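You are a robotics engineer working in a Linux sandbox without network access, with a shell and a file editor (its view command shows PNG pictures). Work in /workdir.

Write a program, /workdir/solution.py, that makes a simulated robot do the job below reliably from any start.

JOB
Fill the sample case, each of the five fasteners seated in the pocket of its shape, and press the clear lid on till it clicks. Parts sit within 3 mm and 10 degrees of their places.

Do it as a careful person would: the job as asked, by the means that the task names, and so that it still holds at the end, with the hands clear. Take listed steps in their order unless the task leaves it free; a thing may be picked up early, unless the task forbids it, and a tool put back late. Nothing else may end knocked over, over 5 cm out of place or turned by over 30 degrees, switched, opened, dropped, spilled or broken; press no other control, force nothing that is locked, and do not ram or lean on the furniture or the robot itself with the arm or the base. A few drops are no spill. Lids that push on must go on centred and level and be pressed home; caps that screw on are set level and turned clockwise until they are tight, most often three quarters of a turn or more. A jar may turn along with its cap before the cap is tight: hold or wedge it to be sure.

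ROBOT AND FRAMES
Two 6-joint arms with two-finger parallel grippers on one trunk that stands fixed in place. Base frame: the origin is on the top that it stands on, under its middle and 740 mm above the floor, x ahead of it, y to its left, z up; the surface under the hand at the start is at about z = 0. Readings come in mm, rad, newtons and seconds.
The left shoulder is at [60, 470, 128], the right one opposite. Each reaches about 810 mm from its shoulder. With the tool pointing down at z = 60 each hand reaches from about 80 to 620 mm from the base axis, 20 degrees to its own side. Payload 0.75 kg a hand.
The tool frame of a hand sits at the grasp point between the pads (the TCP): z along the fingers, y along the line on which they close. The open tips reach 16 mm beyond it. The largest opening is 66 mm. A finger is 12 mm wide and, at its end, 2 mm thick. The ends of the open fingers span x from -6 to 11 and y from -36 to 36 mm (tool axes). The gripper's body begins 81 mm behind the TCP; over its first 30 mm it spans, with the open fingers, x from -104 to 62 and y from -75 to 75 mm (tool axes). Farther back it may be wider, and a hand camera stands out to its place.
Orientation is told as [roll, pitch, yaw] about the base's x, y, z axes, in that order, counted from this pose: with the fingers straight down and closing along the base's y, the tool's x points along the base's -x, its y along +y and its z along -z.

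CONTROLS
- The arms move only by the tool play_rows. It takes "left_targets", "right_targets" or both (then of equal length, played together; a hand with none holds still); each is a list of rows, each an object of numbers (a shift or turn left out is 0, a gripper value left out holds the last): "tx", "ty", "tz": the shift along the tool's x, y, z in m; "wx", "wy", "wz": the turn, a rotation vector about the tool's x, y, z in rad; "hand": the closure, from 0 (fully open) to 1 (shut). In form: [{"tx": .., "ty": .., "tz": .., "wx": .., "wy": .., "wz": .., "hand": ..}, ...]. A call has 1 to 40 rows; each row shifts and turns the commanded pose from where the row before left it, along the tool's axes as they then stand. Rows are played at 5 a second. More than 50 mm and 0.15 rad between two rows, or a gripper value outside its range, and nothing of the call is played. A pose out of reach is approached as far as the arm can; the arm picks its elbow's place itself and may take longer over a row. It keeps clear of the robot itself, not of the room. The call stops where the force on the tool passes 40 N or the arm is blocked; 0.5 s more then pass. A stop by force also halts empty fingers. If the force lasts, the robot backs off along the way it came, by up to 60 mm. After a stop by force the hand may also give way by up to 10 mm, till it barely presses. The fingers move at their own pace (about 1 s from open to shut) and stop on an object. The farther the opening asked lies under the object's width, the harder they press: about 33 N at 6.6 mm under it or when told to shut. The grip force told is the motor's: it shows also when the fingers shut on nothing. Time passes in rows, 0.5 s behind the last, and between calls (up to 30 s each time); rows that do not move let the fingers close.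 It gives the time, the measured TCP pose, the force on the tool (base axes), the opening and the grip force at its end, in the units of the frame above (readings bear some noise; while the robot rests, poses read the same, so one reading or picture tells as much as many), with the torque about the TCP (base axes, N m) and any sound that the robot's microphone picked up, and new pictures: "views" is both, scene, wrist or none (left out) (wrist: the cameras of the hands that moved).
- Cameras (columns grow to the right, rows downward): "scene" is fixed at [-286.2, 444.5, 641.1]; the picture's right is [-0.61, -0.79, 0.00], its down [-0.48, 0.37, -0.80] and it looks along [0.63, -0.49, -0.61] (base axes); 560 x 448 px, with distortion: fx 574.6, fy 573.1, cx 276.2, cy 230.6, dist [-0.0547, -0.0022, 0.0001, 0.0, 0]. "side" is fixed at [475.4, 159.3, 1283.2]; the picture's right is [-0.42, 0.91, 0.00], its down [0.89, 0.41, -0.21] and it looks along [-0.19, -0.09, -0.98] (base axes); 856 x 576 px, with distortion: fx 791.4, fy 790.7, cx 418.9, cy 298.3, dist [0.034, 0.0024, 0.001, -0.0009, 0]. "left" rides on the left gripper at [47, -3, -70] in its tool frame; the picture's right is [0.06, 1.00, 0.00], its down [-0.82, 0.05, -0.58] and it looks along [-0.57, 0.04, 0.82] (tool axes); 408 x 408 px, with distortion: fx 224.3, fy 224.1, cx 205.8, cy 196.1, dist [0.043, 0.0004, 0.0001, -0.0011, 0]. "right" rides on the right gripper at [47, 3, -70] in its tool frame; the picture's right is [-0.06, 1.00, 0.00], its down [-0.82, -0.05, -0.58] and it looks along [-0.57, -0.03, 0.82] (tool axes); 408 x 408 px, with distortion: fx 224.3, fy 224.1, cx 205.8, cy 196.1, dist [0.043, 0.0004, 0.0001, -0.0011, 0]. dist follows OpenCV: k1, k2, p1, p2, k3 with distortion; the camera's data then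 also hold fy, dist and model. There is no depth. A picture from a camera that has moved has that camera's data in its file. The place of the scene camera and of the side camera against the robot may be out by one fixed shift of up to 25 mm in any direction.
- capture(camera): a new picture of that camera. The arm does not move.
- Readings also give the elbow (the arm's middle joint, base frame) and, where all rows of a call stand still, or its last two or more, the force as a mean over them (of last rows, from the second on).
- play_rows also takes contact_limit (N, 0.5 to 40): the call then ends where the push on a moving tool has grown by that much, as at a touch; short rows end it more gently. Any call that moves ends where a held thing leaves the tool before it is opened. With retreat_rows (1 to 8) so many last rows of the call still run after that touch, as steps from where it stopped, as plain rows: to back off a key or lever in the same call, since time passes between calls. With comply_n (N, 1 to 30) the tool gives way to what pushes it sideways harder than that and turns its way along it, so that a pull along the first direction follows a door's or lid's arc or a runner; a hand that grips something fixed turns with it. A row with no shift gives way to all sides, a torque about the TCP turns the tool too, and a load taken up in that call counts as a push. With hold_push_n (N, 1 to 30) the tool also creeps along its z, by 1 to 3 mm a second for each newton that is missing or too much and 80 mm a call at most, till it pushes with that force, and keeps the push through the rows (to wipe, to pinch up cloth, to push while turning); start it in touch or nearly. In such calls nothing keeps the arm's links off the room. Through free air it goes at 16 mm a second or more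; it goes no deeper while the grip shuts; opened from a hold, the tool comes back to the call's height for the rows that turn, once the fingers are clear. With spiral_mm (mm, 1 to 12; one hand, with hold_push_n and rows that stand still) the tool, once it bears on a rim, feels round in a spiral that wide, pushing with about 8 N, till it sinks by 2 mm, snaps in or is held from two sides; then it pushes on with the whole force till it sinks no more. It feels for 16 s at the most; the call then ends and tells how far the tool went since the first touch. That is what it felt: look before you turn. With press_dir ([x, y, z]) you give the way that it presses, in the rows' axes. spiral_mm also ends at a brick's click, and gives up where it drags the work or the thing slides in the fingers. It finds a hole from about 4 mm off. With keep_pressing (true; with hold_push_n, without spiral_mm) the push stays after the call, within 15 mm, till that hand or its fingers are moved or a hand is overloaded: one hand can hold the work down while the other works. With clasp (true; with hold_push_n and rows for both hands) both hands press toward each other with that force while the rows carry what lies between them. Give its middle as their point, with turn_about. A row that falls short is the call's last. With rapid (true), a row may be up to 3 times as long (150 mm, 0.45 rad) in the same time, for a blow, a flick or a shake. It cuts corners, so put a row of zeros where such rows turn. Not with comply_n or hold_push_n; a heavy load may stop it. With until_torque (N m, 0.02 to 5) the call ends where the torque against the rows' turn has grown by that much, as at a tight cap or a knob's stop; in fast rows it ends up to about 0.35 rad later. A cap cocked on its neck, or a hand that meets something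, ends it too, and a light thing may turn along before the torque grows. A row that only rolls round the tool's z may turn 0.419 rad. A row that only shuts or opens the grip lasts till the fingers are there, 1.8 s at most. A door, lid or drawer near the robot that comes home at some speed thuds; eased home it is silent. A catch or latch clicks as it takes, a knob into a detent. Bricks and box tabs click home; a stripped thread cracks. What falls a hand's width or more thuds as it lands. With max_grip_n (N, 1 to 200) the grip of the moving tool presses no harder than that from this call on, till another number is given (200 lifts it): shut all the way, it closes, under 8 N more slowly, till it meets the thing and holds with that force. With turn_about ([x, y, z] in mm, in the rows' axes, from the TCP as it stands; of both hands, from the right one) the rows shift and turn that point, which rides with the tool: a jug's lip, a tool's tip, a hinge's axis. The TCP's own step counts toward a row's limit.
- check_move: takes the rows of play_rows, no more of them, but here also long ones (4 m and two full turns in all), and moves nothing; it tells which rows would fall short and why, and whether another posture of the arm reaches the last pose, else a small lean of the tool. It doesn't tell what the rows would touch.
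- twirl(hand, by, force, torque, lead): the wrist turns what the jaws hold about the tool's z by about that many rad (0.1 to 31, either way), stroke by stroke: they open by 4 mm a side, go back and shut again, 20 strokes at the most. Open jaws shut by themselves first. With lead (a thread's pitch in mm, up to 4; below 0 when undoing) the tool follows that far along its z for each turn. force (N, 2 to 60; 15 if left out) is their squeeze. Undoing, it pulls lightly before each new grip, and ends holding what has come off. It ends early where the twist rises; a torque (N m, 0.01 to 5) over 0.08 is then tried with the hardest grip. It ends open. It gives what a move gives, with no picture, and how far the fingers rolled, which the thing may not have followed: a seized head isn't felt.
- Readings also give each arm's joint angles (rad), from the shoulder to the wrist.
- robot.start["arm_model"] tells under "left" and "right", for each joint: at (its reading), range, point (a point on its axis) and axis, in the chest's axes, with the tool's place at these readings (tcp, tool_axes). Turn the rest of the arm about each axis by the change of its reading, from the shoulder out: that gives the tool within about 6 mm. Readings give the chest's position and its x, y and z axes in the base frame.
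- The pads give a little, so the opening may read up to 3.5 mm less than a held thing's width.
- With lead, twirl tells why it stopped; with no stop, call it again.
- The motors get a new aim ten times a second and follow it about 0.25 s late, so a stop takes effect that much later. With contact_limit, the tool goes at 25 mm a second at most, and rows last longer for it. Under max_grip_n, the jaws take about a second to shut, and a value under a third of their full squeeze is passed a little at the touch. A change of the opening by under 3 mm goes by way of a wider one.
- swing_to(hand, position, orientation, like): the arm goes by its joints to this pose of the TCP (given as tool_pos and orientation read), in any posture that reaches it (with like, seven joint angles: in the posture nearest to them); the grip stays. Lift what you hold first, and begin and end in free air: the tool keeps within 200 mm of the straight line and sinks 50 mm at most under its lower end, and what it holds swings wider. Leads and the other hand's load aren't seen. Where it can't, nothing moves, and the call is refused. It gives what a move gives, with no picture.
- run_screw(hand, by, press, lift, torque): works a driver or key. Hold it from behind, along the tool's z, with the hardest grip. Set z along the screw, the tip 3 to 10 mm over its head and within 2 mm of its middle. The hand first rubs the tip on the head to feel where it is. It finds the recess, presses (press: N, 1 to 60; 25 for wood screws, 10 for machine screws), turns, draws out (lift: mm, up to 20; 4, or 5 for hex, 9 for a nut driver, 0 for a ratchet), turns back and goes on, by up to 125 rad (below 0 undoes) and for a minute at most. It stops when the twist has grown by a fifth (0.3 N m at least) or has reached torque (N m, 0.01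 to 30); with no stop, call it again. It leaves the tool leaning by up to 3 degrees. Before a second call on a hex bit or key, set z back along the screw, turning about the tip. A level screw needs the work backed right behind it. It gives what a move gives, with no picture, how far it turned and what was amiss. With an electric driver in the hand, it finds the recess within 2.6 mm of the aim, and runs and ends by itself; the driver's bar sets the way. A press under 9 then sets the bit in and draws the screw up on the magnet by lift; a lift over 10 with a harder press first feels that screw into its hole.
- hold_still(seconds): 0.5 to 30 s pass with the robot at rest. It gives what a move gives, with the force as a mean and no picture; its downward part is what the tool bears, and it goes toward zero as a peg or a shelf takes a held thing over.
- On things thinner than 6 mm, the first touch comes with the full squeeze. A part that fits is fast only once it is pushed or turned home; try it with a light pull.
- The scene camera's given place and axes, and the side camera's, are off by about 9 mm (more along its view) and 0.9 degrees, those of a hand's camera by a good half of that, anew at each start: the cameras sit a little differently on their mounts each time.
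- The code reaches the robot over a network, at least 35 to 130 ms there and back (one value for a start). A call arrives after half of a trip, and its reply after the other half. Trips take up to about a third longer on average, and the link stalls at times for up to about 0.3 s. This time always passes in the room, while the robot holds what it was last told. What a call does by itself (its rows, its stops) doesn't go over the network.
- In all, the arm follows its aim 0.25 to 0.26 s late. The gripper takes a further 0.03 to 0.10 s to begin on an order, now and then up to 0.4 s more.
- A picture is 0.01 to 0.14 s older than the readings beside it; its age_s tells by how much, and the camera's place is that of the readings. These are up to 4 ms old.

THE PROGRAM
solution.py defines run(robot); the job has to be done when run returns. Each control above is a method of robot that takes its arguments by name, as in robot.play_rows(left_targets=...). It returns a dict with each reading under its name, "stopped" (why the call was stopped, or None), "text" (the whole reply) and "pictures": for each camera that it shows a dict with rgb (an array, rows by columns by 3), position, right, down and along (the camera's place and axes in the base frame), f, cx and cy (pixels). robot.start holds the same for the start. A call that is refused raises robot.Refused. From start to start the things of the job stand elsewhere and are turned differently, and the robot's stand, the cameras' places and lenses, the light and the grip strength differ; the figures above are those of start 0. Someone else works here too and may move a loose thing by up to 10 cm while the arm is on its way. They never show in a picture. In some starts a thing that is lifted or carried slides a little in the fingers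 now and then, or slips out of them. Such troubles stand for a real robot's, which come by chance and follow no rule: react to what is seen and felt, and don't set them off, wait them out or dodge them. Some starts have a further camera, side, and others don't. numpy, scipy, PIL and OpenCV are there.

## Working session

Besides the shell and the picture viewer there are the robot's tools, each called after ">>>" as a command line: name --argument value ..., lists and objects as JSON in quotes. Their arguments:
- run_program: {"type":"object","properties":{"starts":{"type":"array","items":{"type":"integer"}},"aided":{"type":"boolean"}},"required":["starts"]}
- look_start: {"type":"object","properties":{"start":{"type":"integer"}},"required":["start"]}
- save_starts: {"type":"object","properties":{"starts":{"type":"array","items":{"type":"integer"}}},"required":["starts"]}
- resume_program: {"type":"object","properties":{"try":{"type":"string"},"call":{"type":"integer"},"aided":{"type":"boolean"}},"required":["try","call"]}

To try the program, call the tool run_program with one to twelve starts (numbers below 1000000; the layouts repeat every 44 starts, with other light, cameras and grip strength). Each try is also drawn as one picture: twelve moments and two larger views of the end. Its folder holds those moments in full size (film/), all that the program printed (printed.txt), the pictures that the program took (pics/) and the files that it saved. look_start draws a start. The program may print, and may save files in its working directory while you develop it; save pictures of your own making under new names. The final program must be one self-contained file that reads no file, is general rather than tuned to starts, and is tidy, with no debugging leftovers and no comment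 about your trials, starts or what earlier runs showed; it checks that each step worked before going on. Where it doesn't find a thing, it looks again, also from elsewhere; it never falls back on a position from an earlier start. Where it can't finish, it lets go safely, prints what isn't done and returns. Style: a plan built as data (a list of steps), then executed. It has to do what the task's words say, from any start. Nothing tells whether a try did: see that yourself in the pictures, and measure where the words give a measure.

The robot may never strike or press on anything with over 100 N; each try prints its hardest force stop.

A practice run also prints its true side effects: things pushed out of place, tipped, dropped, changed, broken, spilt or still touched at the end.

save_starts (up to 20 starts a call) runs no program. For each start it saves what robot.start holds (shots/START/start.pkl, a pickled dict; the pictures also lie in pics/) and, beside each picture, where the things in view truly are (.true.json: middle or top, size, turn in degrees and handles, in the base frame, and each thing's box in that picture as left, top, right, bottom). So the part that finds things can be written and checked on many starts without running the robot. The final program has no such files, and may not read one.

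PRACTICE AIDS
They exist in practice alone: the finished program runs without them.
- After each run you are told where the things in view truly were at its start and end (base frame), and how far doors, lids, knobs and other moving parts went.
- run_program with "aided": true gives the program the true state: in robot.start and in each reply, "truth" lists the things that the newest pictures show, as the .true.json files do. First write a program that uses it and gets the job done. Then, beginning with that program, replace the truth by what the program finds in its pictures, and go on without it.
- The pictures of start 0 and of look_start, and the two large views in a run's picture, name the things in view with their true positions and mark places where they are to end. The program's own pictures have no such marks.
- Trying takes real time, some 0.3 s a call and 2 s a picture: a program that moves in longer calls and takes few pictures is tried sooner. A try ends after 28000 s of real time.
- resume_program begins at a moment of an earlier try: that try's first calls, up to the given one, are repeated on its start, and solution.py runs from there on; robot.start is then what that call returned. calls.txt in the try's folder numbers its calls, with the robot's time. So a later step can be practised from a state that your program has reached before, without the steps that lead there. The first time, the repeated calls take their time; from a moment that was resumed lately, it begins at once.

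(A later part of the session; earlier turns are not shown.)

```bash
cd /workdir; ls; wc -l src/*; ls runs | tail -5; cat dev/mk.sh; cat dev/mk2.sh; cat dev/sm.sh
```

```text
bak
dev
pics
runs
shots
solution.py
src
start0
view
  158 src/a_geom.py
  139 src/b_shot.py
   67 src/c_fingers.py
  103 src/d_case.py
  106 src/e_parts.py
   41 src/f_lid.py
   26 src/f_solids.py
   66 src/g_kin.py
   65 src/h_world.py
  212 src/i_arm.py
  103 src/j_room.py
  125 src/k_spot.py
  263 src/l_bench.py
   93 src/m_grips.py
  322 src/n_job.py
   36 src/o_run.py
 1925 total
039_start41
040_start10
040_start2
040_start6
041_start10
#!/bin/bash
# experiment build: library + recorder + given file
cat /workdir/src/[a-y]_*.py /workdir/dev/devlib.py /workdir/dev/$1 > /workdir/solution.py
#!/bin/bash
# experiment with its own run(), logged
cat /workdir/src/[a-y]_*.py /workdir/dev/devlib.py /workdir/dev/$1 /workdir/dev/log.py > /workdir/solution.py
#!/bin/bash
# short summary of runs: troubles, sounds, relays
for d in /workdir/runs/$1_*; do echo "== $(basename $d) $(grep -c 'pick ' $d/exp.txt) picks, $(grep -c ' sight' $d/exp.txt) sights"; grep -E '>>|!|set down|False|cpu' $d/exp.txt | cut -c1-170 | head -${2:-14}; done
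```

```bash
cd /workdir; cat src/n_job.py
```

```text
# ---------------------------------------------------------------- the job

TIPS = np.array([PAD_X, 0.0, TIP_Z])
HARDEST_PRESS = 36.0
FOOT_ROOM = 116.0
MOST_LEAN = 6.5 * DEG


class Job(Bench):
    """The steps of the job; achieved and seated tell what holds so far."""

    def __init__(self, robot):
        super().__init__(robot)
        self.achieved = set()

    # ------------------------------------------------------------ taking hold

    def reaches(self, arm, tool, opening):
        """Whether there is a way to above a pose and down to it."""
        above = shift(z=HOVER) @ tool
        path, down = self.room.route(arm, above), arm.line(above, tool)
        if path is None or down is None:
            return False
        self.make_way(arm)
        return arm.allows(np.r_[path, down], opening)

    def fetch(self, name):
        """Finds a thing and takes it, unless a hand has it already; gives that hand's arm."""
        for arm in self.arms:
            if arm.load == name:
                return arm
        self.free_hands()
        self.see_neighbours(name, *self.find(name))
        self.map_furniture()
        if name == "ball" and not stands(self.poses[name]):
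            self.world.put(name, self.see_lean())
        for _, hold in Chooser(self, name).holds(self.poses[name])[:40]:
            if hold.arm not in self.tuned:
                self.tune(hold.arm)
            if self.reaches(hold.arm, self.poses[name] @ hold.tool, hold.opening):
                self.pick(name, hold)
                return hold.arm
        raise Trouble(f"no way to take the {name}")

    def grasp(self, name, hold):
        """Comes down on a thing, looking on the way, and shuts the fingers on it."""
        arm, planned = hold.arm, self.poses[name]

        def goal(height):
            tool = self.poses[name] @ hold.tool
            floor = CASE_TOP * raised(name, self.poses[name])
            return shift(z=height + max(floor + 1.0 - lowest(tool, finger_points(hold.opening)), 0.0)) @ tool

        self.travel(arm, goal(HOVER))
        if not self.follow_up(name, arm, arm.look()) or moved(planned, self.poses[name]):
            raise Trouble(f"the {name} isn't where it was")
        arm.move(goal(SOLIDS[name][-1][:, 2].max() - hold.tips + 9), 15.0, hold.opening)
        if not self.track(name, arm, arm.look()):
            raise Trouble(f"the {name} isn't where it was")
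        arm.move(goal(8.0), 8.0)
        if raised(name, self.poses[name]):
            arm.ease_in(goal(0.0), TIPS, 0.03)
        arm.lower(goal(0.5), TIPS)
        if arm.miss(goal(0.0), TIPS)[2] < -1.2:
            arm.move(goal(0.0))
        arm.set_fingers(0.0)
        arm.hold = hold
        if not -4.5 < arm.opening - hold.width < hold.play + 2.5:
            self.release(arm)
            raise Trouble(f"the fingers missed the {name}")

    def pick(self, name, hold):
        self.grasp(name, hold)
        arm = hold.arm
        lying, squared = inv(arm.tool) @ self.poses[name], inv(hold.tool) @ turn(z=hold.skew)
        arm.load, hold.tool = name, inv(pose(squared[:3, :3], (lying[0, 3], 0.0, lying[2, 3])))
        standing = stands(self.poses.pop(name))
        doubt = ((1.5, 1.5, 0.3), (1.0, 1.0, 3.0)) if standing else (2.0, 6.0)
        arm.load_known = self.see_load(arm, arm.look(), *doubt) and (standing or name == "ball") and not hold.skew

    def see_load(self, arm, shot, slide=0.4, twist=0.7):
        """Refits where the load sits in the hand, allowing for a slip once it is off the table; False if it doesn't show."""
        guess = arm.mount @ arm.load_pose
        fit = self.fit(arm.load, shot, guess, spread(slide, twist))
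        if fit.share < 0.8 and raised(arm.load, shot.pose @ guess):
            slid = self.fit_rolled([shot], shot.pose @ guess) if arm.load == "ball" else self.fit(arm.load, shot, guess, spread(3.0, 8.0))
            fit = slid if slid.share > fit.share + 0.1 else fit
        if fit.share < LEAST_SHARE[arm.load]:
            return False
        arm.hold.tool = inv(fit.T) @ arm.mount
        for piece in SCREENS[arm.load]:
            shot.hide(apply(fit.T, piece))
        return True

    @staticmethod
    def tips_over(arm):
        """How far the fingertips are above the load's underside."""
        return lowest(inv(arm.load_pose), finger_points(arm.opening))

    def well_held(self, arm):
        """Whether the load can go far enough into its place before the fingertips meet the case."""
        return arm.load_known and self.tips_over(arm) > 3.6

    # ------------------------------------------------------------ letting go

    @staticmethod
    def release(arm):
        arm.ease_off(TIPS)
        arm.load = None
        arm.set_fingers(min(max(arm.hold.opening, arm.opening + 12), FULL_OPENING))
        arm.lift(45.0)

    def let_go(self, arm):
        name, T = arm.load, arm.tool @ arm.load_pose
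        self.world.put(name, T if raised(name, T) or tilt_of(T) > 45 * DEG else levelled(T, 0.0))
        self.release(arm)

    def set_down(self, arm):
        """Leaves the load at a free place on the table, or else on whatever is under it."""
        def tool(at, height):
            return shift(z=height) @ at @ inv(arm.load_pose)

        spots = Chooser(self, arm.load).spots(arm.hold)[:12]
        place = next((at for _, at in spots if self.reaches(arm, tool(at, 0.0), arm.hold.opening)), None)
        if place is None:
            place = shift(z=-lowest(arm.tool @ arm.load_pose, HULLS[arm.load])) @ arm.tool @ arm.load_pose
            arm.move(tool(place, HOVER))
        else:
            self.travel(arm, tool(place, HOVER))
            self.see_load(arm, arm.look())
            arm.move(tool(place, 14.0))
        arm.lower(tool(place, -2.0), TIPS)
        self.let_go(arm)

    def free_hands(self):
        for arm in self.arms:
            if arm.load:
                self.set_down(arm)

    def recover(self):
        """Takes note of a load that is lost, and lifts the hands clear of the things."""
        for arm in self.arms:
            if arm.load:
                with suppress(Trouble):
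                    arm.set_fingers(0.0)
                if arm.opening < 0.4 * arm.hold.width:
                    self.world.put(arm.load, levelled(arm.tool @ arm.load_pose, 0.0), 60.0, 90.0)
                    self.achieved.discard("checked")
                    arm.load = None
            height = lowest(arm.tool @ arm.load_pose, HULLS[arm.load]) if arm.load else lowest(arm.tool, finger_points(arm.opening))
            if height < 60:
                arm.lift(70 - height)

    # ------------------------------------------------------------ bringing home

    def sight(self, arm):
        """Takes a picture; refits the load in the hand and the case under it."""
        shot = arm.look()
        if not self.see_load(arm, shot):
            arm.load_known = False
            raise Trouble(f"the {arm.load} has shifted in the hand")
        before = self.poses["case"]
        if not self.follow_up("case", arm, shot):
            self.recover()
            self.find("case", [arm])
        elif not moved(before, self.poses["case"]):
            return
        self.achieved.discard("room")
        raise Trouble("the case isn't where it was")

    def over(self, arm, place, height):
        """The tool's pose with the load so high above a place in the case."""
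        return self.poses["case"] @ shift(z=height) @ place @ inv(arm.load_pose)

    def offset(self, arm, place):
        """How far the load is from a place in the case: shifts and turns."""
        return to_vector(inv(self.poses["case"] @ place) @ arm.tool @ arm.load_pose)

    def carry(self, name):
        """Brings a thing above its place, by way of the table where it has to be taken anew; gives the arm and the place."""
        for _ in range(5):
            arm = self.fetch(name)
            chooser = Chooser(self, name)
            homes = [place for cost, place in chooser.homes(arm.hold) if cost <= chooser.detour + 1 and self.well_held(arm)]
            place = next((place for place in homes if self.reaches(arm, self.over(arm, place, 0.0), arm.hold.opening)), None)
            if place is None:
                self.set_down(arm)
                continue
            self.travel(arm, self.over(arm, place, HOVER))
            self.sight(arm)
            if self.well_held(arm) and chooser.cost(arm.hold, self.poses["case"] @ place) <= chooser.detour + 3:
                return arm, place
        raise Trouble(f"no way to the case with the {name}")

    def enter(self, arm, place):
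        """Lowers the load well past the case's top, looking and correcting on the way."""
        rim, point = CASE_TOP - place[2, 3], arm.load_pose[:3, 3]
        for _ in range(3):
            arm.move(self.over(arm, place, rim + 18))
            self.sight(arm)
            arm.move(self.over(arm, place, rim + 9), 6.0)
            arm.lower(self.over(arm, place, rim + 4), point)
            self.sight(arm)
            depth = np.clip(self.tips_over(arm) - 0.8, 3.0, 4.0)
            arm.ease_in(self.over(arm, place, rim - depth), point, 0.004 if arm.load == "lid" else 0.012)
            self.world.loosen("case", 1.0, 0.5)
            self.sight(arm)
            offset = self.offset(arm, place)
            if offset[2] < rim - 2.4 and np.linalg.norm(offset[:2]) < 3.0:
                return
        arm.load_known = False
        raise Trouble(f"the {arm.load} doesn't go in")

    def see_seat(self, name, arm, shot):
        """Whether a fastener shows seated where it was left; refines its place as a mark on the case."""
        case = self.expect("case", arm, shot)[0]
        fit = self.fit(name, shot, case @ self.seated[name], spread((1.5, 1.5, 0.3), (1.0, 1.0, 4.0)))
        seat = levelled(inv(case) @ fit.T, POCKET_FLOOR)
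        if fit.share < LEAST_SHARE[name] or apart(seat, shift(*POCKETS[name][0])) > 3.0:
            return False
        self.seated[name] = seat
        return True

    # ------------------------------------------------------------ shifting the case

    def crowding(self):
        """The shift that takes the case to where its lid passes the arms' feet; None if it needs none."""
        rim = apply(self.poses["case"], at_height(along_outline(LID, 2.0)[0], 0.0))[:, :2]
        away = min((point - arm.chain.shoulder[:2] for arm in self.arms for point in rim), key=np.linalg.norm)
        lack = FOOT_ROOM - np.linalg.norm(away)
        return shift(*(lack + 9) * unit(away)) if lack > 0 else None

    def draw_case(self, by):
        """Draws the case along the table by a bridge between two empty pockets."""
        prisms, case = self.room.prisms(["case"]), self.poses["case"]
        holds = all_holds("case", self.tuned)
        for _, hold in ranked([(hold.cost + self.room.cost(hold.arm, case @ hold.tool, hold.opening, prisms), hold) for hold in holds]):
            arm, tool = hold.arm, case @ hold.tool
            if self.reaches(arm, tool, hold.opening) and self.room.cost(arm, by @ tool, hold.opening, prisms) < np.inf:
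                self.grasp("case", hold)
                self.world.put("case", by @ self.poses["case"])
                arm.move(shift(z=2) @ by @ arm.tool, 5.0)
                self.release(arm)
                return
        raise Trouble("no way to shift the case")

    # ------------------------------------------------------------ the steps

    def get_bearings(self):
        self.survey()
        self.achieved.add("found")

    def make_room(self):
        for _ in range(3):
            self.find("case")
            by = self.crowding()
            if by is None:
                self.achieved.add("room")
                return
            self.free_hands()
            self.draw_case(by)
        raise Trouble("the case stays too near an arm's foot")

    def stow(self, name):
        arm, place = self.carry(name)
        self.enter(arm, place)
        arm.lower(self.over(arm, place, -0.6), arm.load_pose[:3, 3])
        self.let_go(arm)
        self.seated[name] = place
        self.world.loosen("case", 1.0, 0.5)
        shot = arm.look()
        if not (self.track("case", arm, shot) and self.see_seat(name, arm, shot) or self.see_seat(name, *self.find("case"))):
            del self.seated[name]
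            raise Trouble(f"the {name} isn't seated")

    def check_filling(self):
        """Looks at the uncovered case till each fastener has shown seated from two sides, and the ball upright."""
        self.free_hands()
        self.find("lid")
        if not stands(self.poses["lid"]):
            self.set_down(self.fetch("lid"))
        unlike, sightings = None, Counter()
        for _ in range(3):
            arm, shot = self.look_for("case", None, unlike) or self.find("case")
            unlike = arm.tool
            sightings.update(name for name in PARTS if self.see_seat(name, arm, shot))
            astray = [name for name in PARTS if sightings[name] < 2]
            if not astray:
                break
        if not astray and tilt_of(self.see_lean()) > MOST_LEAN:
            astray = ["ball"]
        for name in astray:
            del self.seated[name]
        if astray:
            raise Trouble("not seated: " + ", ".join(astray))
        self.achieved.add("checked")

    def close(self):
        arm, place = self.carry("lid")
        self.enter(arm, place)
        arm.heard_click = False
        with suppress(Trouble):
            for _ in range(30):
                if arm.force[2] > HARDEST_PRESS or arm.heard_click and self.offset(arm, place)[2] < 2.0:
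                    break
                arm.sink(arm.load_pose[:3, 3], 1.5)
        if not arm.heard_click:
            self.achieved.discard("checked")
            raise Trouble("the lid hasn't clicked home")
        self.achieved.add("closed")
        self.let_go(arm)

    def withdraw(self):
        for arm in self.arms:
            if arm.load and "closed" in self.achieved:
                self.let_go(arm)
        self.free_hands()
        for arm in self.arms:
            self.park(arm)
        self.achieved.add("clear")
```

```bash
cd /workdir; cat src/i_arm.py src/j_room.py src/o_run.py src/m_grips.py
```

```text
# ---------------------------------------------------------------- moving an arm

FULL_OPENING = 66.0
BORNE = 9.0


class Trouble(Exception):
    """A step didn't come off."""


def between(A, B, share):
    """The pose so far along the straight way from A to B."""
    step = to_vector(inv(A) @ B)
    return A @ from_vector(share * step)


class Arm:
    """One arm, its camera, and what it holds.

    Its joints stick: each follows its aim only once that has crossed a dead band.
    """

    def __init__(self, robot, hand, world):
        self.robot, self.hand, self.world, self.chain = robot, hand, world, world.chains[hand]
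        self.heard_click = False
        self.read(robot.start)
        self.aim, self.taken_up = self.joints, np.zeros(6)
        self.first_shot = Shot(robot.start["pictures"][hand])
        self.mount = inv(self.first_shot.pose) @ tool_reading(robot.start, hand)
        self.mount_share = 0.0
        self.load = self.hold = None
        self.load_known = False

    def read(self, reply):
        self.reply = reply
        self.opening, self.force = reply[self.hand + "_opening"], np.array(reply[self.hand + "_ft_force"])
        self.joints = self.chain.inverse(tool_reading(reply, self.hand))
        self.heard_click |= any(sound in str(reply.get("heard")) for sound in ("snap", "click"))

    @property
    def tool(self):
        return self.world.true_tool(self.hand, self.joints)

    @property
    def load_pose(self):
        """The pose of what the hand holds, in the tool's frame."""
        return inv(self.hold.tool)

    def radius(self, T):
        return np.linalg.norm(T[:2, 3] - self.chain.shoulder[:2])

    def solve(self, tool):
        return self.world.joints_for(self.hand, tool)

    def dead_band(self):
        """Half of each joint's dead band; the shoulder's grows with the weight that it bears."""
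        return np.array([2.5, 2.0 + 0.018 * self.radius(self.chain.forward(self.joints)), 7.0, 3.5, 4.0, 3.5]) / 1000

    def line(self, start, end):
        """Joints along the straight way between two tool poses; None where it leaves the arm's reach."""
        count = 2 + int(np.linalg.norm(end[:3, 3] - start[:3, 3]) / 15)
        path = [self.solve(between(start, end, share)) for share in np.linspace(0, 1, count)]
        return None if any(q is None for q in path) else np.array(path)

    def paced(self, path, pace):
        """Aims along a path, so spaced that the tool goes at most pace mm in a row."""
        fine = np.concatenate([np.linspace(a, b, 4, endpoint=False) for a, b in zip(path, path[1:])] + [path[-1:]])
        poses = [self.chain.forward(q) for q in fine]
        steps = np.array([to_vector(inv(a) @ b) for a, b in zip(poses, poses[1:])])
        turns = np.maximum(np.linalg.norm(steps[:, 3:], axis=1), np.abs(np.diff(fine, axis=0)).max(1))
        effort = np.r_[0, np.cumsum(np.maximum(np.linalg.norm(steps[:, :3], axis=1) / pace, turns / 0.135) + 1e-9)]
        marks = np.linspace(0, effort[-1], int(np.ceil(effort[-1])) + 1)[1:]
        return np.array([np.interp(marks, effort, column) for column in fine.T]).T

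    def rows(self, aims):
        poses = [self.chain.forward(q) for q in [self.aim, *aims]]
        steps = [to_vector(inv(a) @ b) / (1000, 1000, 1000, 1, 1, 1) for a, b in zip(poses, poses[1:])]
        return [dict(zip(("tx", "ty", "tz", "wx", "wy", "wz"), step.tolist())) for step in steps]

    def send(self, aims, opening=None, **options):
        """Plays joint aims, one a row."""
        for first in range(0, len(aims), 40):
            rows = self.rows(aims[first:first + 40])
            if opening is not None:
                rows[0]["hand"] = float(np.clip(1 - opening / FULL_OPENING, 0, 1))
            try:
                self.read(self.robot.play_rows(**{self.hand + "_targets": rows}, **options))
            except self.robot.Refused as refusal:
                raise Trouble(refusal)
            band = self.dead_band()
            for aim in aims[first:first + 40]:
                self.aim, self.taken_up = aim, np.clip(self.taken_up + aim - self.aim, -band, band)
            if self.reply["stopped"] or np.abs(self.aim - self.joints).max() > 0.15:
                self.aim, self.taken_up = self.joints, np.zeros(6)
            if self.reply["stopped"]:
                raise Trouble(self.reply["stopped"])

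    def allows(self, path, opening):
        """Whether the robot finds a path in reach and clear of itself."""
        rows = self.rows(path[np.unique(np.linspace(1, len(path) - 1, 30).astype(int))])
        rows[0]["hand"] = 1 - opening / FULL_OPENING
        try:
            return "fall short" not in self.robot.check_move(**{self.hand + "_targets": rows})["text"]
        except self.robot.Refused:
            return False

    def follow(self, path, pace, opening=None):
        """Goes along a path of joints through free air."""
        band = self.dead_band()
        self.send(self.paced(np.r_[[self.aim], path[1:] - (0, 0.5 * band[1], 0, 0, 0, 0)], pace), opening)

    def move(self, goal, pace=12.0, opening=None):
        """Goes straight from where the tool is to a pose, taking up each joint's dead band first."""
        path = self.line(self.tool, goal)
        if path is None:
            raise Trouble("the pose is out of reach")
        change = path[-1] - path[0]
        slack = np.where(np.abs(change) > 0.0008, np.sign(change) * self.dead_band() - self.taken_up, 0.0)
        self.send(self.paced(path - path[0] + self.aim + slack, pace), opening)

    def lift(self, by):
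        """Goes straight up or, at the end of the arm's reach, up by the shoulder alone."""
        goal = shift(z=by) @ self.tool
        if self.line(self.tool, goal) is None:
            self.step(np.r_[0, -by / self.radius(goal), 0, 0, 0, 0], 1 + int(by / 12))
        else:
            self.move(goal)

    def miss(self, goal, point):
        """How far a point of the hand is from where it would be at a pose, and the hand's turn about the vertical."""
        return np.r_[apply(self.tool, point) - apply(goal, point), yaw_of(self.tool @ inv(goal))]

    def slopes(self, point):
        """The shift of a point of the hand, and the hand's turn, for a turn of each joint."""
        slopes = self.chain.jacobian(self.joints + self.world.errors[self.hand][:6])
        slopes[:3] += np.cross(slopes[3:].T, self.tool[:3, :3] @ point).T
        return slopes

    def step(self, change, rows=1):
        self.send([self.aim + change * (row + 1) / rows for row in range(rows)])

    def sink(self, point, drop):
        self.step(np.linalg.solve(self.slopes(point), (0, 0, -drop, 0, 0, 0)), int(np.ceil(abs(drop) / 1.5)))

    def lower(self, goal, point):
        """Goes straight down in short steps to the height of a pose, or till something bears the hand."""
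        for _ in range(16):
            height = self.miss(goal, point)[2]
            if height < 0.6 or self.force[2] > BORNE:
                return
            self.sink(point, np.clip(0.6 * height, 0.8, 6.0))

    def trim(self, goal, point, beside, twist):
        """A step of the wrist, whose joints stick least, toward the plumb line of a pose. False if none was needed."""
        miss, slopes = self.miss(goal, point)[[0, 1, 3]], self.slopes(point)[[0, 1, 5], 3:]
        change = -np.linalg.solve(slopes, miss)
        astray = np.r_[np.abs(change[:2]) * np.linalg.norm(slopes[:2, :2], axis=0) > beside, abs(miss[2]) > twist]
        if astray.any():
            way = np.sign(change)
            slack = np.maximum(0.4 * self.dead_band()[3:] - way * self.taken_up[3:], 0)
            self.step(np.r_[0, 0, 0, np.where(astray, np.clip(0.65 * change, -0.012, 0.012) + way * slack, 0)])
        return astray.any()

    def feel_round(self, point, radius):
        """Leads a point of the hand once round a small circle, by the wrist."""
        slopes = self.slopes(point)[[0, 1, 5], 3:]
        circle = at_height(np.r_[disc(radius, 8), [(radius, 0), (0, 0)]], 0.0)
        self.send([self.aim + np.r_[0, 0, 0, np.linalg.solve(slopes, aside)] for aside in circle])

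    def ease_in(self, goal, point, twist):
        """Sinks to a pose: at first only while it is on the plumb line, and feeling for the way in where it is borne."""
        trims, radii = 0, [1.6, 2.2, 2.8]
        for _ in range(50):
            height, slack = self.miss(goal, point)[2], 1 + 0.1 * trims
            if height < 0.3 or self.force[2] > BORNE and (height < 1.0 or not radii):
                return
            if self.force[2] > BORNE:
                self.feel_round(point, radii.pop(0))
            elif height > 2.5 and self.trim(goal, point, 0.35 * slack, twist * slack):
                trims += 1
            else:
                self.sink(point, 1.2)
                trims //= 2

    def ease_off(self, point):
        """Takes the hand's weight off what it touches."""
        for _ in range(12):
            if self.force[2] < 0:
                return
            self.sink(point, -np.clip(0.4 * self.force[2], 1.5, 4.5))

    def set_fingers(self, opening):
        self.send([self.aim] * 2, opening)
        for _ in range(3):
            before = self.opening
            self.send([self.aim])
            if abs(self.opening - before) < 0.3:
                break

    def look(self):
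        self.send([self.aim], views="wrist")
        shot = Shot(self.reply["pictures"][self.hand])
        if self.mount_share < 0.8 and self.load is None:
            first = self.first_shot, self.robot.start[self.hand + "_opening"]
            fit = calibrate_mount([first, (shot, self.opening)], self.mount)
            if fit.share > self.mount_share:
                self.mount, self.mount_share = fit.T, fit.share
        shot.joints, shot.pose = self.joints, self.tool @ inv(self.mount)
        shot.hidden = finger_mask(shot, self.mount, self.opening)
        return shot


# ---------------------------------------------------------------- room for the arms

# The gripper behind its fingers: the rail, the stalk behind it, the camera and the wrist.
BODY = np.r_[box_points((-36, 30), (-75, 75), (-111, -81)), box_points((-104, -36), (-26, 26), (-140, -81)),
             box_points((30, 62), (-20, 20), (-90, -60)), box_points((-45, 45), (-45, 45), (-142, -111))]
ELBOW_ROOM = 122.0


def finger_points(opening):
    return np.array([(x, side * (opening / 2 + y), TIP_Z - back)
                     for back in (0, 10, 22, 38, 60) for side in (-1, 1)
                     for x in (-1.1 - 0.37 * back, 8.7 + 0.2 * back) for y in (0.1 * back, 2.2 + 0.43 * back)])


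class Room:
    """What stands about, as upright prisms, and how hard a pose is for an arm among them."""

    def __init__(self, world):
        self.world = world
        self.furniture = []
        self.fixed = [(disc(48, 12), 95.0), (disc(24, 12), 2000.0)]
        for chain in world.chains.values():
            self.fixed += [(disc(98, 12) + chain.shoulder[:2], 14.0), (disc(60, 12) + chain.shoulder[:2], 175.0)]

    def prisms(self, without=()):
        out = self.fixed + self.furniture
        for name, T in self.world.poses.items():
            for points in SOLIDS[name] if name not in without else ():
                out.append((footprint(apply(T, points)), apply(T, points)[:, 2].max()))
        return out

    @staticmethod
    def gap(points, prisms):
        return min(np.maximum(outside(outline, points), points[:, 2] - top).min() for outline, top in prisms)

    def clearance(self, tool, opening, prisms, load=None):
        """The least gap between the hand, with the points of its load, and the prisms."""
        body = apply(tool, BODY)
        points = np.r_[body, apply(tool, finger_points(opening))]
        if load is not None:
            points = np.r_[points, apply(tool, load)]
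        return min(self.gap(points, prisms), body[:, 2].min() - 12)

    @staticmethod
    def strain(arm, joints, spare=0.12):
        """What a posture costs; no end of it near a joint's limit or where a wall beside the robot might be met."""
        if joints is None:
            return np.inf
        chain = arm.chain
        margins = np.minimum(joints - chain.limits[:, 0], chain.limits[:, 1] - joints)
        frames = chain.frames(joints)
        tool = frames[-1] @ chain.tool
        stretch = np.linalg.norm(apply(tool, chain.wrist_in_tool) - chain.shoulder)
        upper_arm = apply(frames[1], chain.shoulder + [(-20, -45, 300), (-20, 45, 300)])
        outward = np.abs(np.r_[upper_arm, apply(tool, BODY)][:, 1]).max() - abs(chain.shoulder[1])
        if margins.min() < spare or joints[4] < 2.5 * spare or stretch > 604 - 60 * spare or outward > ELBOW_ROOM + 6 - 50 * spare:
            return np.inf
        return (max(stretch - 510, 0) / 45) ** 2 + (max(0.4 - margins.min(), 0) / 0.3) ** 2 + (max(0.8 - joints[4], 0) / 0.4) ** 2

    def cost(self, arm, tool, opening, prisms, ample=12.0):
        strain = self.strain(arm, arm.solve(tool))
        if strain == np.inf:
            return strain
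        gap = self.clearance(tool, opening, prisms)
        return np.inf if gap < 0.2 * ample else strain + (2.5 * max(1 - gap / ample, 0)) ** 2

    def route(self, arm, goal):
        """A path of joints to a pose: up, across above what is in the way, and down. None where there is none."""
        prisms = self.prisms([arm.load])
        load = None if arm.load is None else apply(arm.load_pose, HULLS[arm.load])
        start, opening = arm.tool, max(arm.opening, FULL_OPENING * (load is None))
        lows = [lowest(T, finger_points(opening) if load is None else load) for T in (start, goal)]
        for height in (68, 100, 150, 210):
            above = [shift(z=max(height - low, 0)) @ T for low, T in zip(lows, (start, goal))]
            up, down = arm.line(start, above[0]), arm.line(above[1], goal)
            if up is None or down is None:
                continue
            for corners in self.ways_across(arm, up[-1], down[0]):
                across = self.kept_up(arm, corners, min(T[2, 3] for T in above))
                gaps = [self.clearance(arm.world.true_tool(arm.hand, q), opening, prisms, load) for q in across]
                if min(gaps) >= min(18.0, gaps[0] - 2, gaps[-1] - 2) and all(self.strain(arm, q, 0.02) < np.inf for q in across[1:]):
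                    return np.r_[up, across[1:-1], down]
        return None

    @staticmethod
    def ways_across(arm, start, end):
        """The direct way, and ways round by an easy posture."""
        yield [start, end]
        for waist in ((start[0] + end[0]) / 2, 0.7):
            yield [start, np.array([waist, 0.1, 1.55, 0.0, 1.5, (start[5] + end[5]) / 2]), end]

    @staticmethod
    def kept_up(arm, corners, height):
        """A fine path through corners, raised where the tool would sink under a height."""
        path = [corners[0]]
        for a, b in zip(corners, corners[1:]):
            for q in np.linspace(a, b, 2 + int((np.abs(b - a) / (0.06, 0.08, 0.1, 0.2, 0.2, 0.25)).max()))[1:]:
                tool = arm.world.true_tool(arm.hand, q)
                raised = arm.solve(shift(z=max(height - tool[2, 3], 0)) @ tool)
                path.append(q if raised is None or np.abs(raised - q).max() > 1 else raised)


# ---------------------------------------------------------------- the plan

# Steps of one stage may be taken in any order. A step waits for the results that it needs.
Step = namedtuple("Step", "stage title action arguments needs achieves")
PLAN = [
    Step(1, "find the things", Job.get_bearings, (), (), "found"),
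    Step(2, "make room round the case", Job.make_room, (), ("found",), "room"),
    *(Step(3, f"seat the {name}", Job.stow, (name,), ("found",), name) for name in PARTS),
    Step(4, "check the filling", Job.check_filling, (), tuple(PARTS), "checked"),
    Step(5, "press the lid on", Job.close, (), ("checked",), "closed"),
    Step(6, "take the hands clear", Job.withdraw, (), (), "clear"),
]
TRIES = 8


def run(robot):
    """Takes the first step whose result doesn't hold, again and again, till none is left that may be tried."""
    job, failures, troubled = Job(robot), Counter(), False
    while True:
        holds = job.achieved.union(job.seated)
        undone = [step for step in PLAN if step.achieves not in holds]
        possible = [step for step in undone if holds.issuperset(step.needs) and failures[step] < TRIES]
        if not possible:
            break
        step = min(possible, key=lambda step: (step.stage, failures[step] // 3))
        try:
            if troubled:
                job.recover()
                troubled = False
            else:
                step.action(job, *step.arguments)
        except Trouble as trouble:
            print(f"{step.title}: {trouble}")
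            failures[step] += 1
            troubled = True
    print("Not done: " + "; ".join(step.title for step in undone) if undone else "The case is filled and its lid has clicked home.")
# ---------------------------------------------------------------- choosing how to take hold

# The hand's turn against a thing in degrees, the width between the pads, how much worse that grip is, and where its middle is.
Grip = namedtuple("Grip", "angle width worse middle", defaults=(0.0, (0.0, 0.0)))
GRIPS = {
    "buckle": [Grip(0, 31.8), Grip(90, 49.8, 0.5)],
    "cube": [Grip(0, 19.0), Grip(90, 19.0)],
    "two-hole": [Grip(0, 19.9), Grip(90, 35.8, 3.0)],
    "ball": [Grip(angle, 19.0) for angle in range(0, 180, 30)],
    "wheel": [Grip(90, 33.4), Grip(0, 27.2, 6.0, (-12.5, 0.0))],
    "lid": [Grip(0, 13.7)],
    "case": [Grip(0, 25.1, 0.0, (-62.0, -3.0)), Grip(0, 31.0, 0.0, (62.0, 0.5))],
}
TIP_LEVELS = {"case": POCKET_FLOOR + 2.0, "lid": LID_TOP + 3.0, "buckle": 6.2, "wheel": 6.7, "two-hole": 6.7, "cube": 7.5, "ball": 6.1}
LEANS = np.array([0, 10, -10, 20, -20, 30, -30, 38, 45]) * DEG
SKEWS = np.array([0, 27, -27]) * DEG
HOVER = 65.0


class Hold:
    """A way for an arm to hold a thing: the tool's pose in the thing's frame. A skew hold only serves to move it to a better place."""

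    def __init__(self, name, arm, grip, flip, lean, skew):
        self.arm, self.width, self.skew, self.tips = arm, grip.width, skew, TIP_LEVELS[name]
        self.play = (grip.width + 12 * abs(np.sin(skew))) / np.cos(skew) - grip.width
        self.opening = min(grip.width + self.play + 17, FULL_OPENING)
        self.cost = grip.worse + (lean / (20 * DEG)) ** 2 + (arm.hand == "right") + 30 * abs(skew)
        self.kind = arm, lean, (grip.angle + flip) % (round(PERIODS[name] / DEG) or 1)
        height = self.tips + 4 * np.cos(lean) + 5 * abs(np.sin(lean))
        heading = turn(z=(grip.angle + flip) * DEG + skew)
        self.tool = shift(*grip.middle, height) @ heading @ pose(DOWN) @ turn(y=-lean) @ shift(-PAD_X, 0, 4 - TIP_Z)


def all_holds(name, arms):
    leans, skews = LEANS[LEANS >= 0] if name == "ball" else LEANS, [0.0] if name in ("ball", "case") else SKEWS
    holds = [Hold(name, *way) for way in product(arms, GRIPS[name], (0, 180), leans, skews)]
    return [hold for hold in holds if hold.width + hold.play < FULL_OPENING - 8]


def places(name):
    """The poses in the case's frame at which a thing is home."""
    home = shift(z=PLATE_TOP) if name == "lid" else shift(*POCKETS[name][0], POCKET_FLOOR)
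    return [home @ turn(z=yaw) for yaw in np.arange(0, 2 * np.pi - 0.01, PERIODS[name] or 30 * DEG)]


class Chooser:
    """Ranks the ways to bring a thing home, or to where it can be taken better."""

    def __init__(self, bench, name):
        self.bench, self.name, self.room = bench, name, bench.room
        self.prisms = self.room.prisms([name])
        self.beside_case = self.room.prisms([name, "case"] + list(bench.seated) * (name == "lid"))
        self.onward, known = {}, {}
        for hold in all_holds(name, bench.arms):
            if hold.kind not in known and not hold.skew:
                known[hold.kind] = min((cost for cost, _ in self.homes(hold)), default=np.inf)
            self.onward[hold] = np.inf if hold.skew else known[hold.kind]
        self.detour = min(hold.cost + cost for hold, cost in self.onward.items()) + 7.0

    def cost(self, hold, at):
        """What it costs to come straight down to a thing at this pose."""
        tool = at @ hold.tool
        cost = self.room.cost(hold.arm, tool, hold.opening, self.beside_case if raised(self.name, at) else self.prisms)
        return cost if cost == np.inf else max(cost, self.room.strain(hold.arm, hold.arm.solve(shift(z=HOVER + 5) @ tool)))

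    def homes(self, hold):
        """The thing's places in the case for a hold, each with its cost; better where the camera faces the case."""
        costed = []
        for place in places(self.name):
            ahead = apply(place @ hold.tool, (-45.0, 0.0, 0.0))
            blind = (self.name != "lid") * max(outside(BLOCK, ahead) + 10, 0) / 40
            costed.append((self.cost(hold, self.bench.poses["case"] @ place) + blind, place))
        return ranked(costed)

    def holds(self, at):
        """The holds on the thing where it lies, best first."""
        return ranked([(hold.cost + self.cost(hold, at) + min(onward, self.detour), hold) for hold, onward in self.onward.items()])

    def spots(self, hold):
        """Free poses on the table where a hold can leave the thing, best first for taking it home from there."""
        finishing = [other for _, other in ranked([(other.cost + cost, other) for other, cost in self.onward.items()])[:8]]
        area, costed = self.bench.area, []
        grid = np.stack(np.meshgrid(*(np.arange(a, b, 40.0) for a, b in zip(area.min(0), area.max(0)))), -1).reshape(-1, 2)
        for xy in grid[outside(area, grid) < 0]:
            for yaw in np.arange(0, 360, 30) * DEG:
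                at = flat(*xy, yaw)
                cost = self.cost(hold, at) if self.room.gap(apply(at, HULLS[self.name]), self.prisms) > 15 else np.inf
                if cost < 12:
                    costed.append((cost + min((other.cost + self.onward[other] + self.cost(other, at) for other in finishing),
                                              default=0.0) + apart(at, hold.arm.tool) / 300, at))
        return ranked(costed)
```

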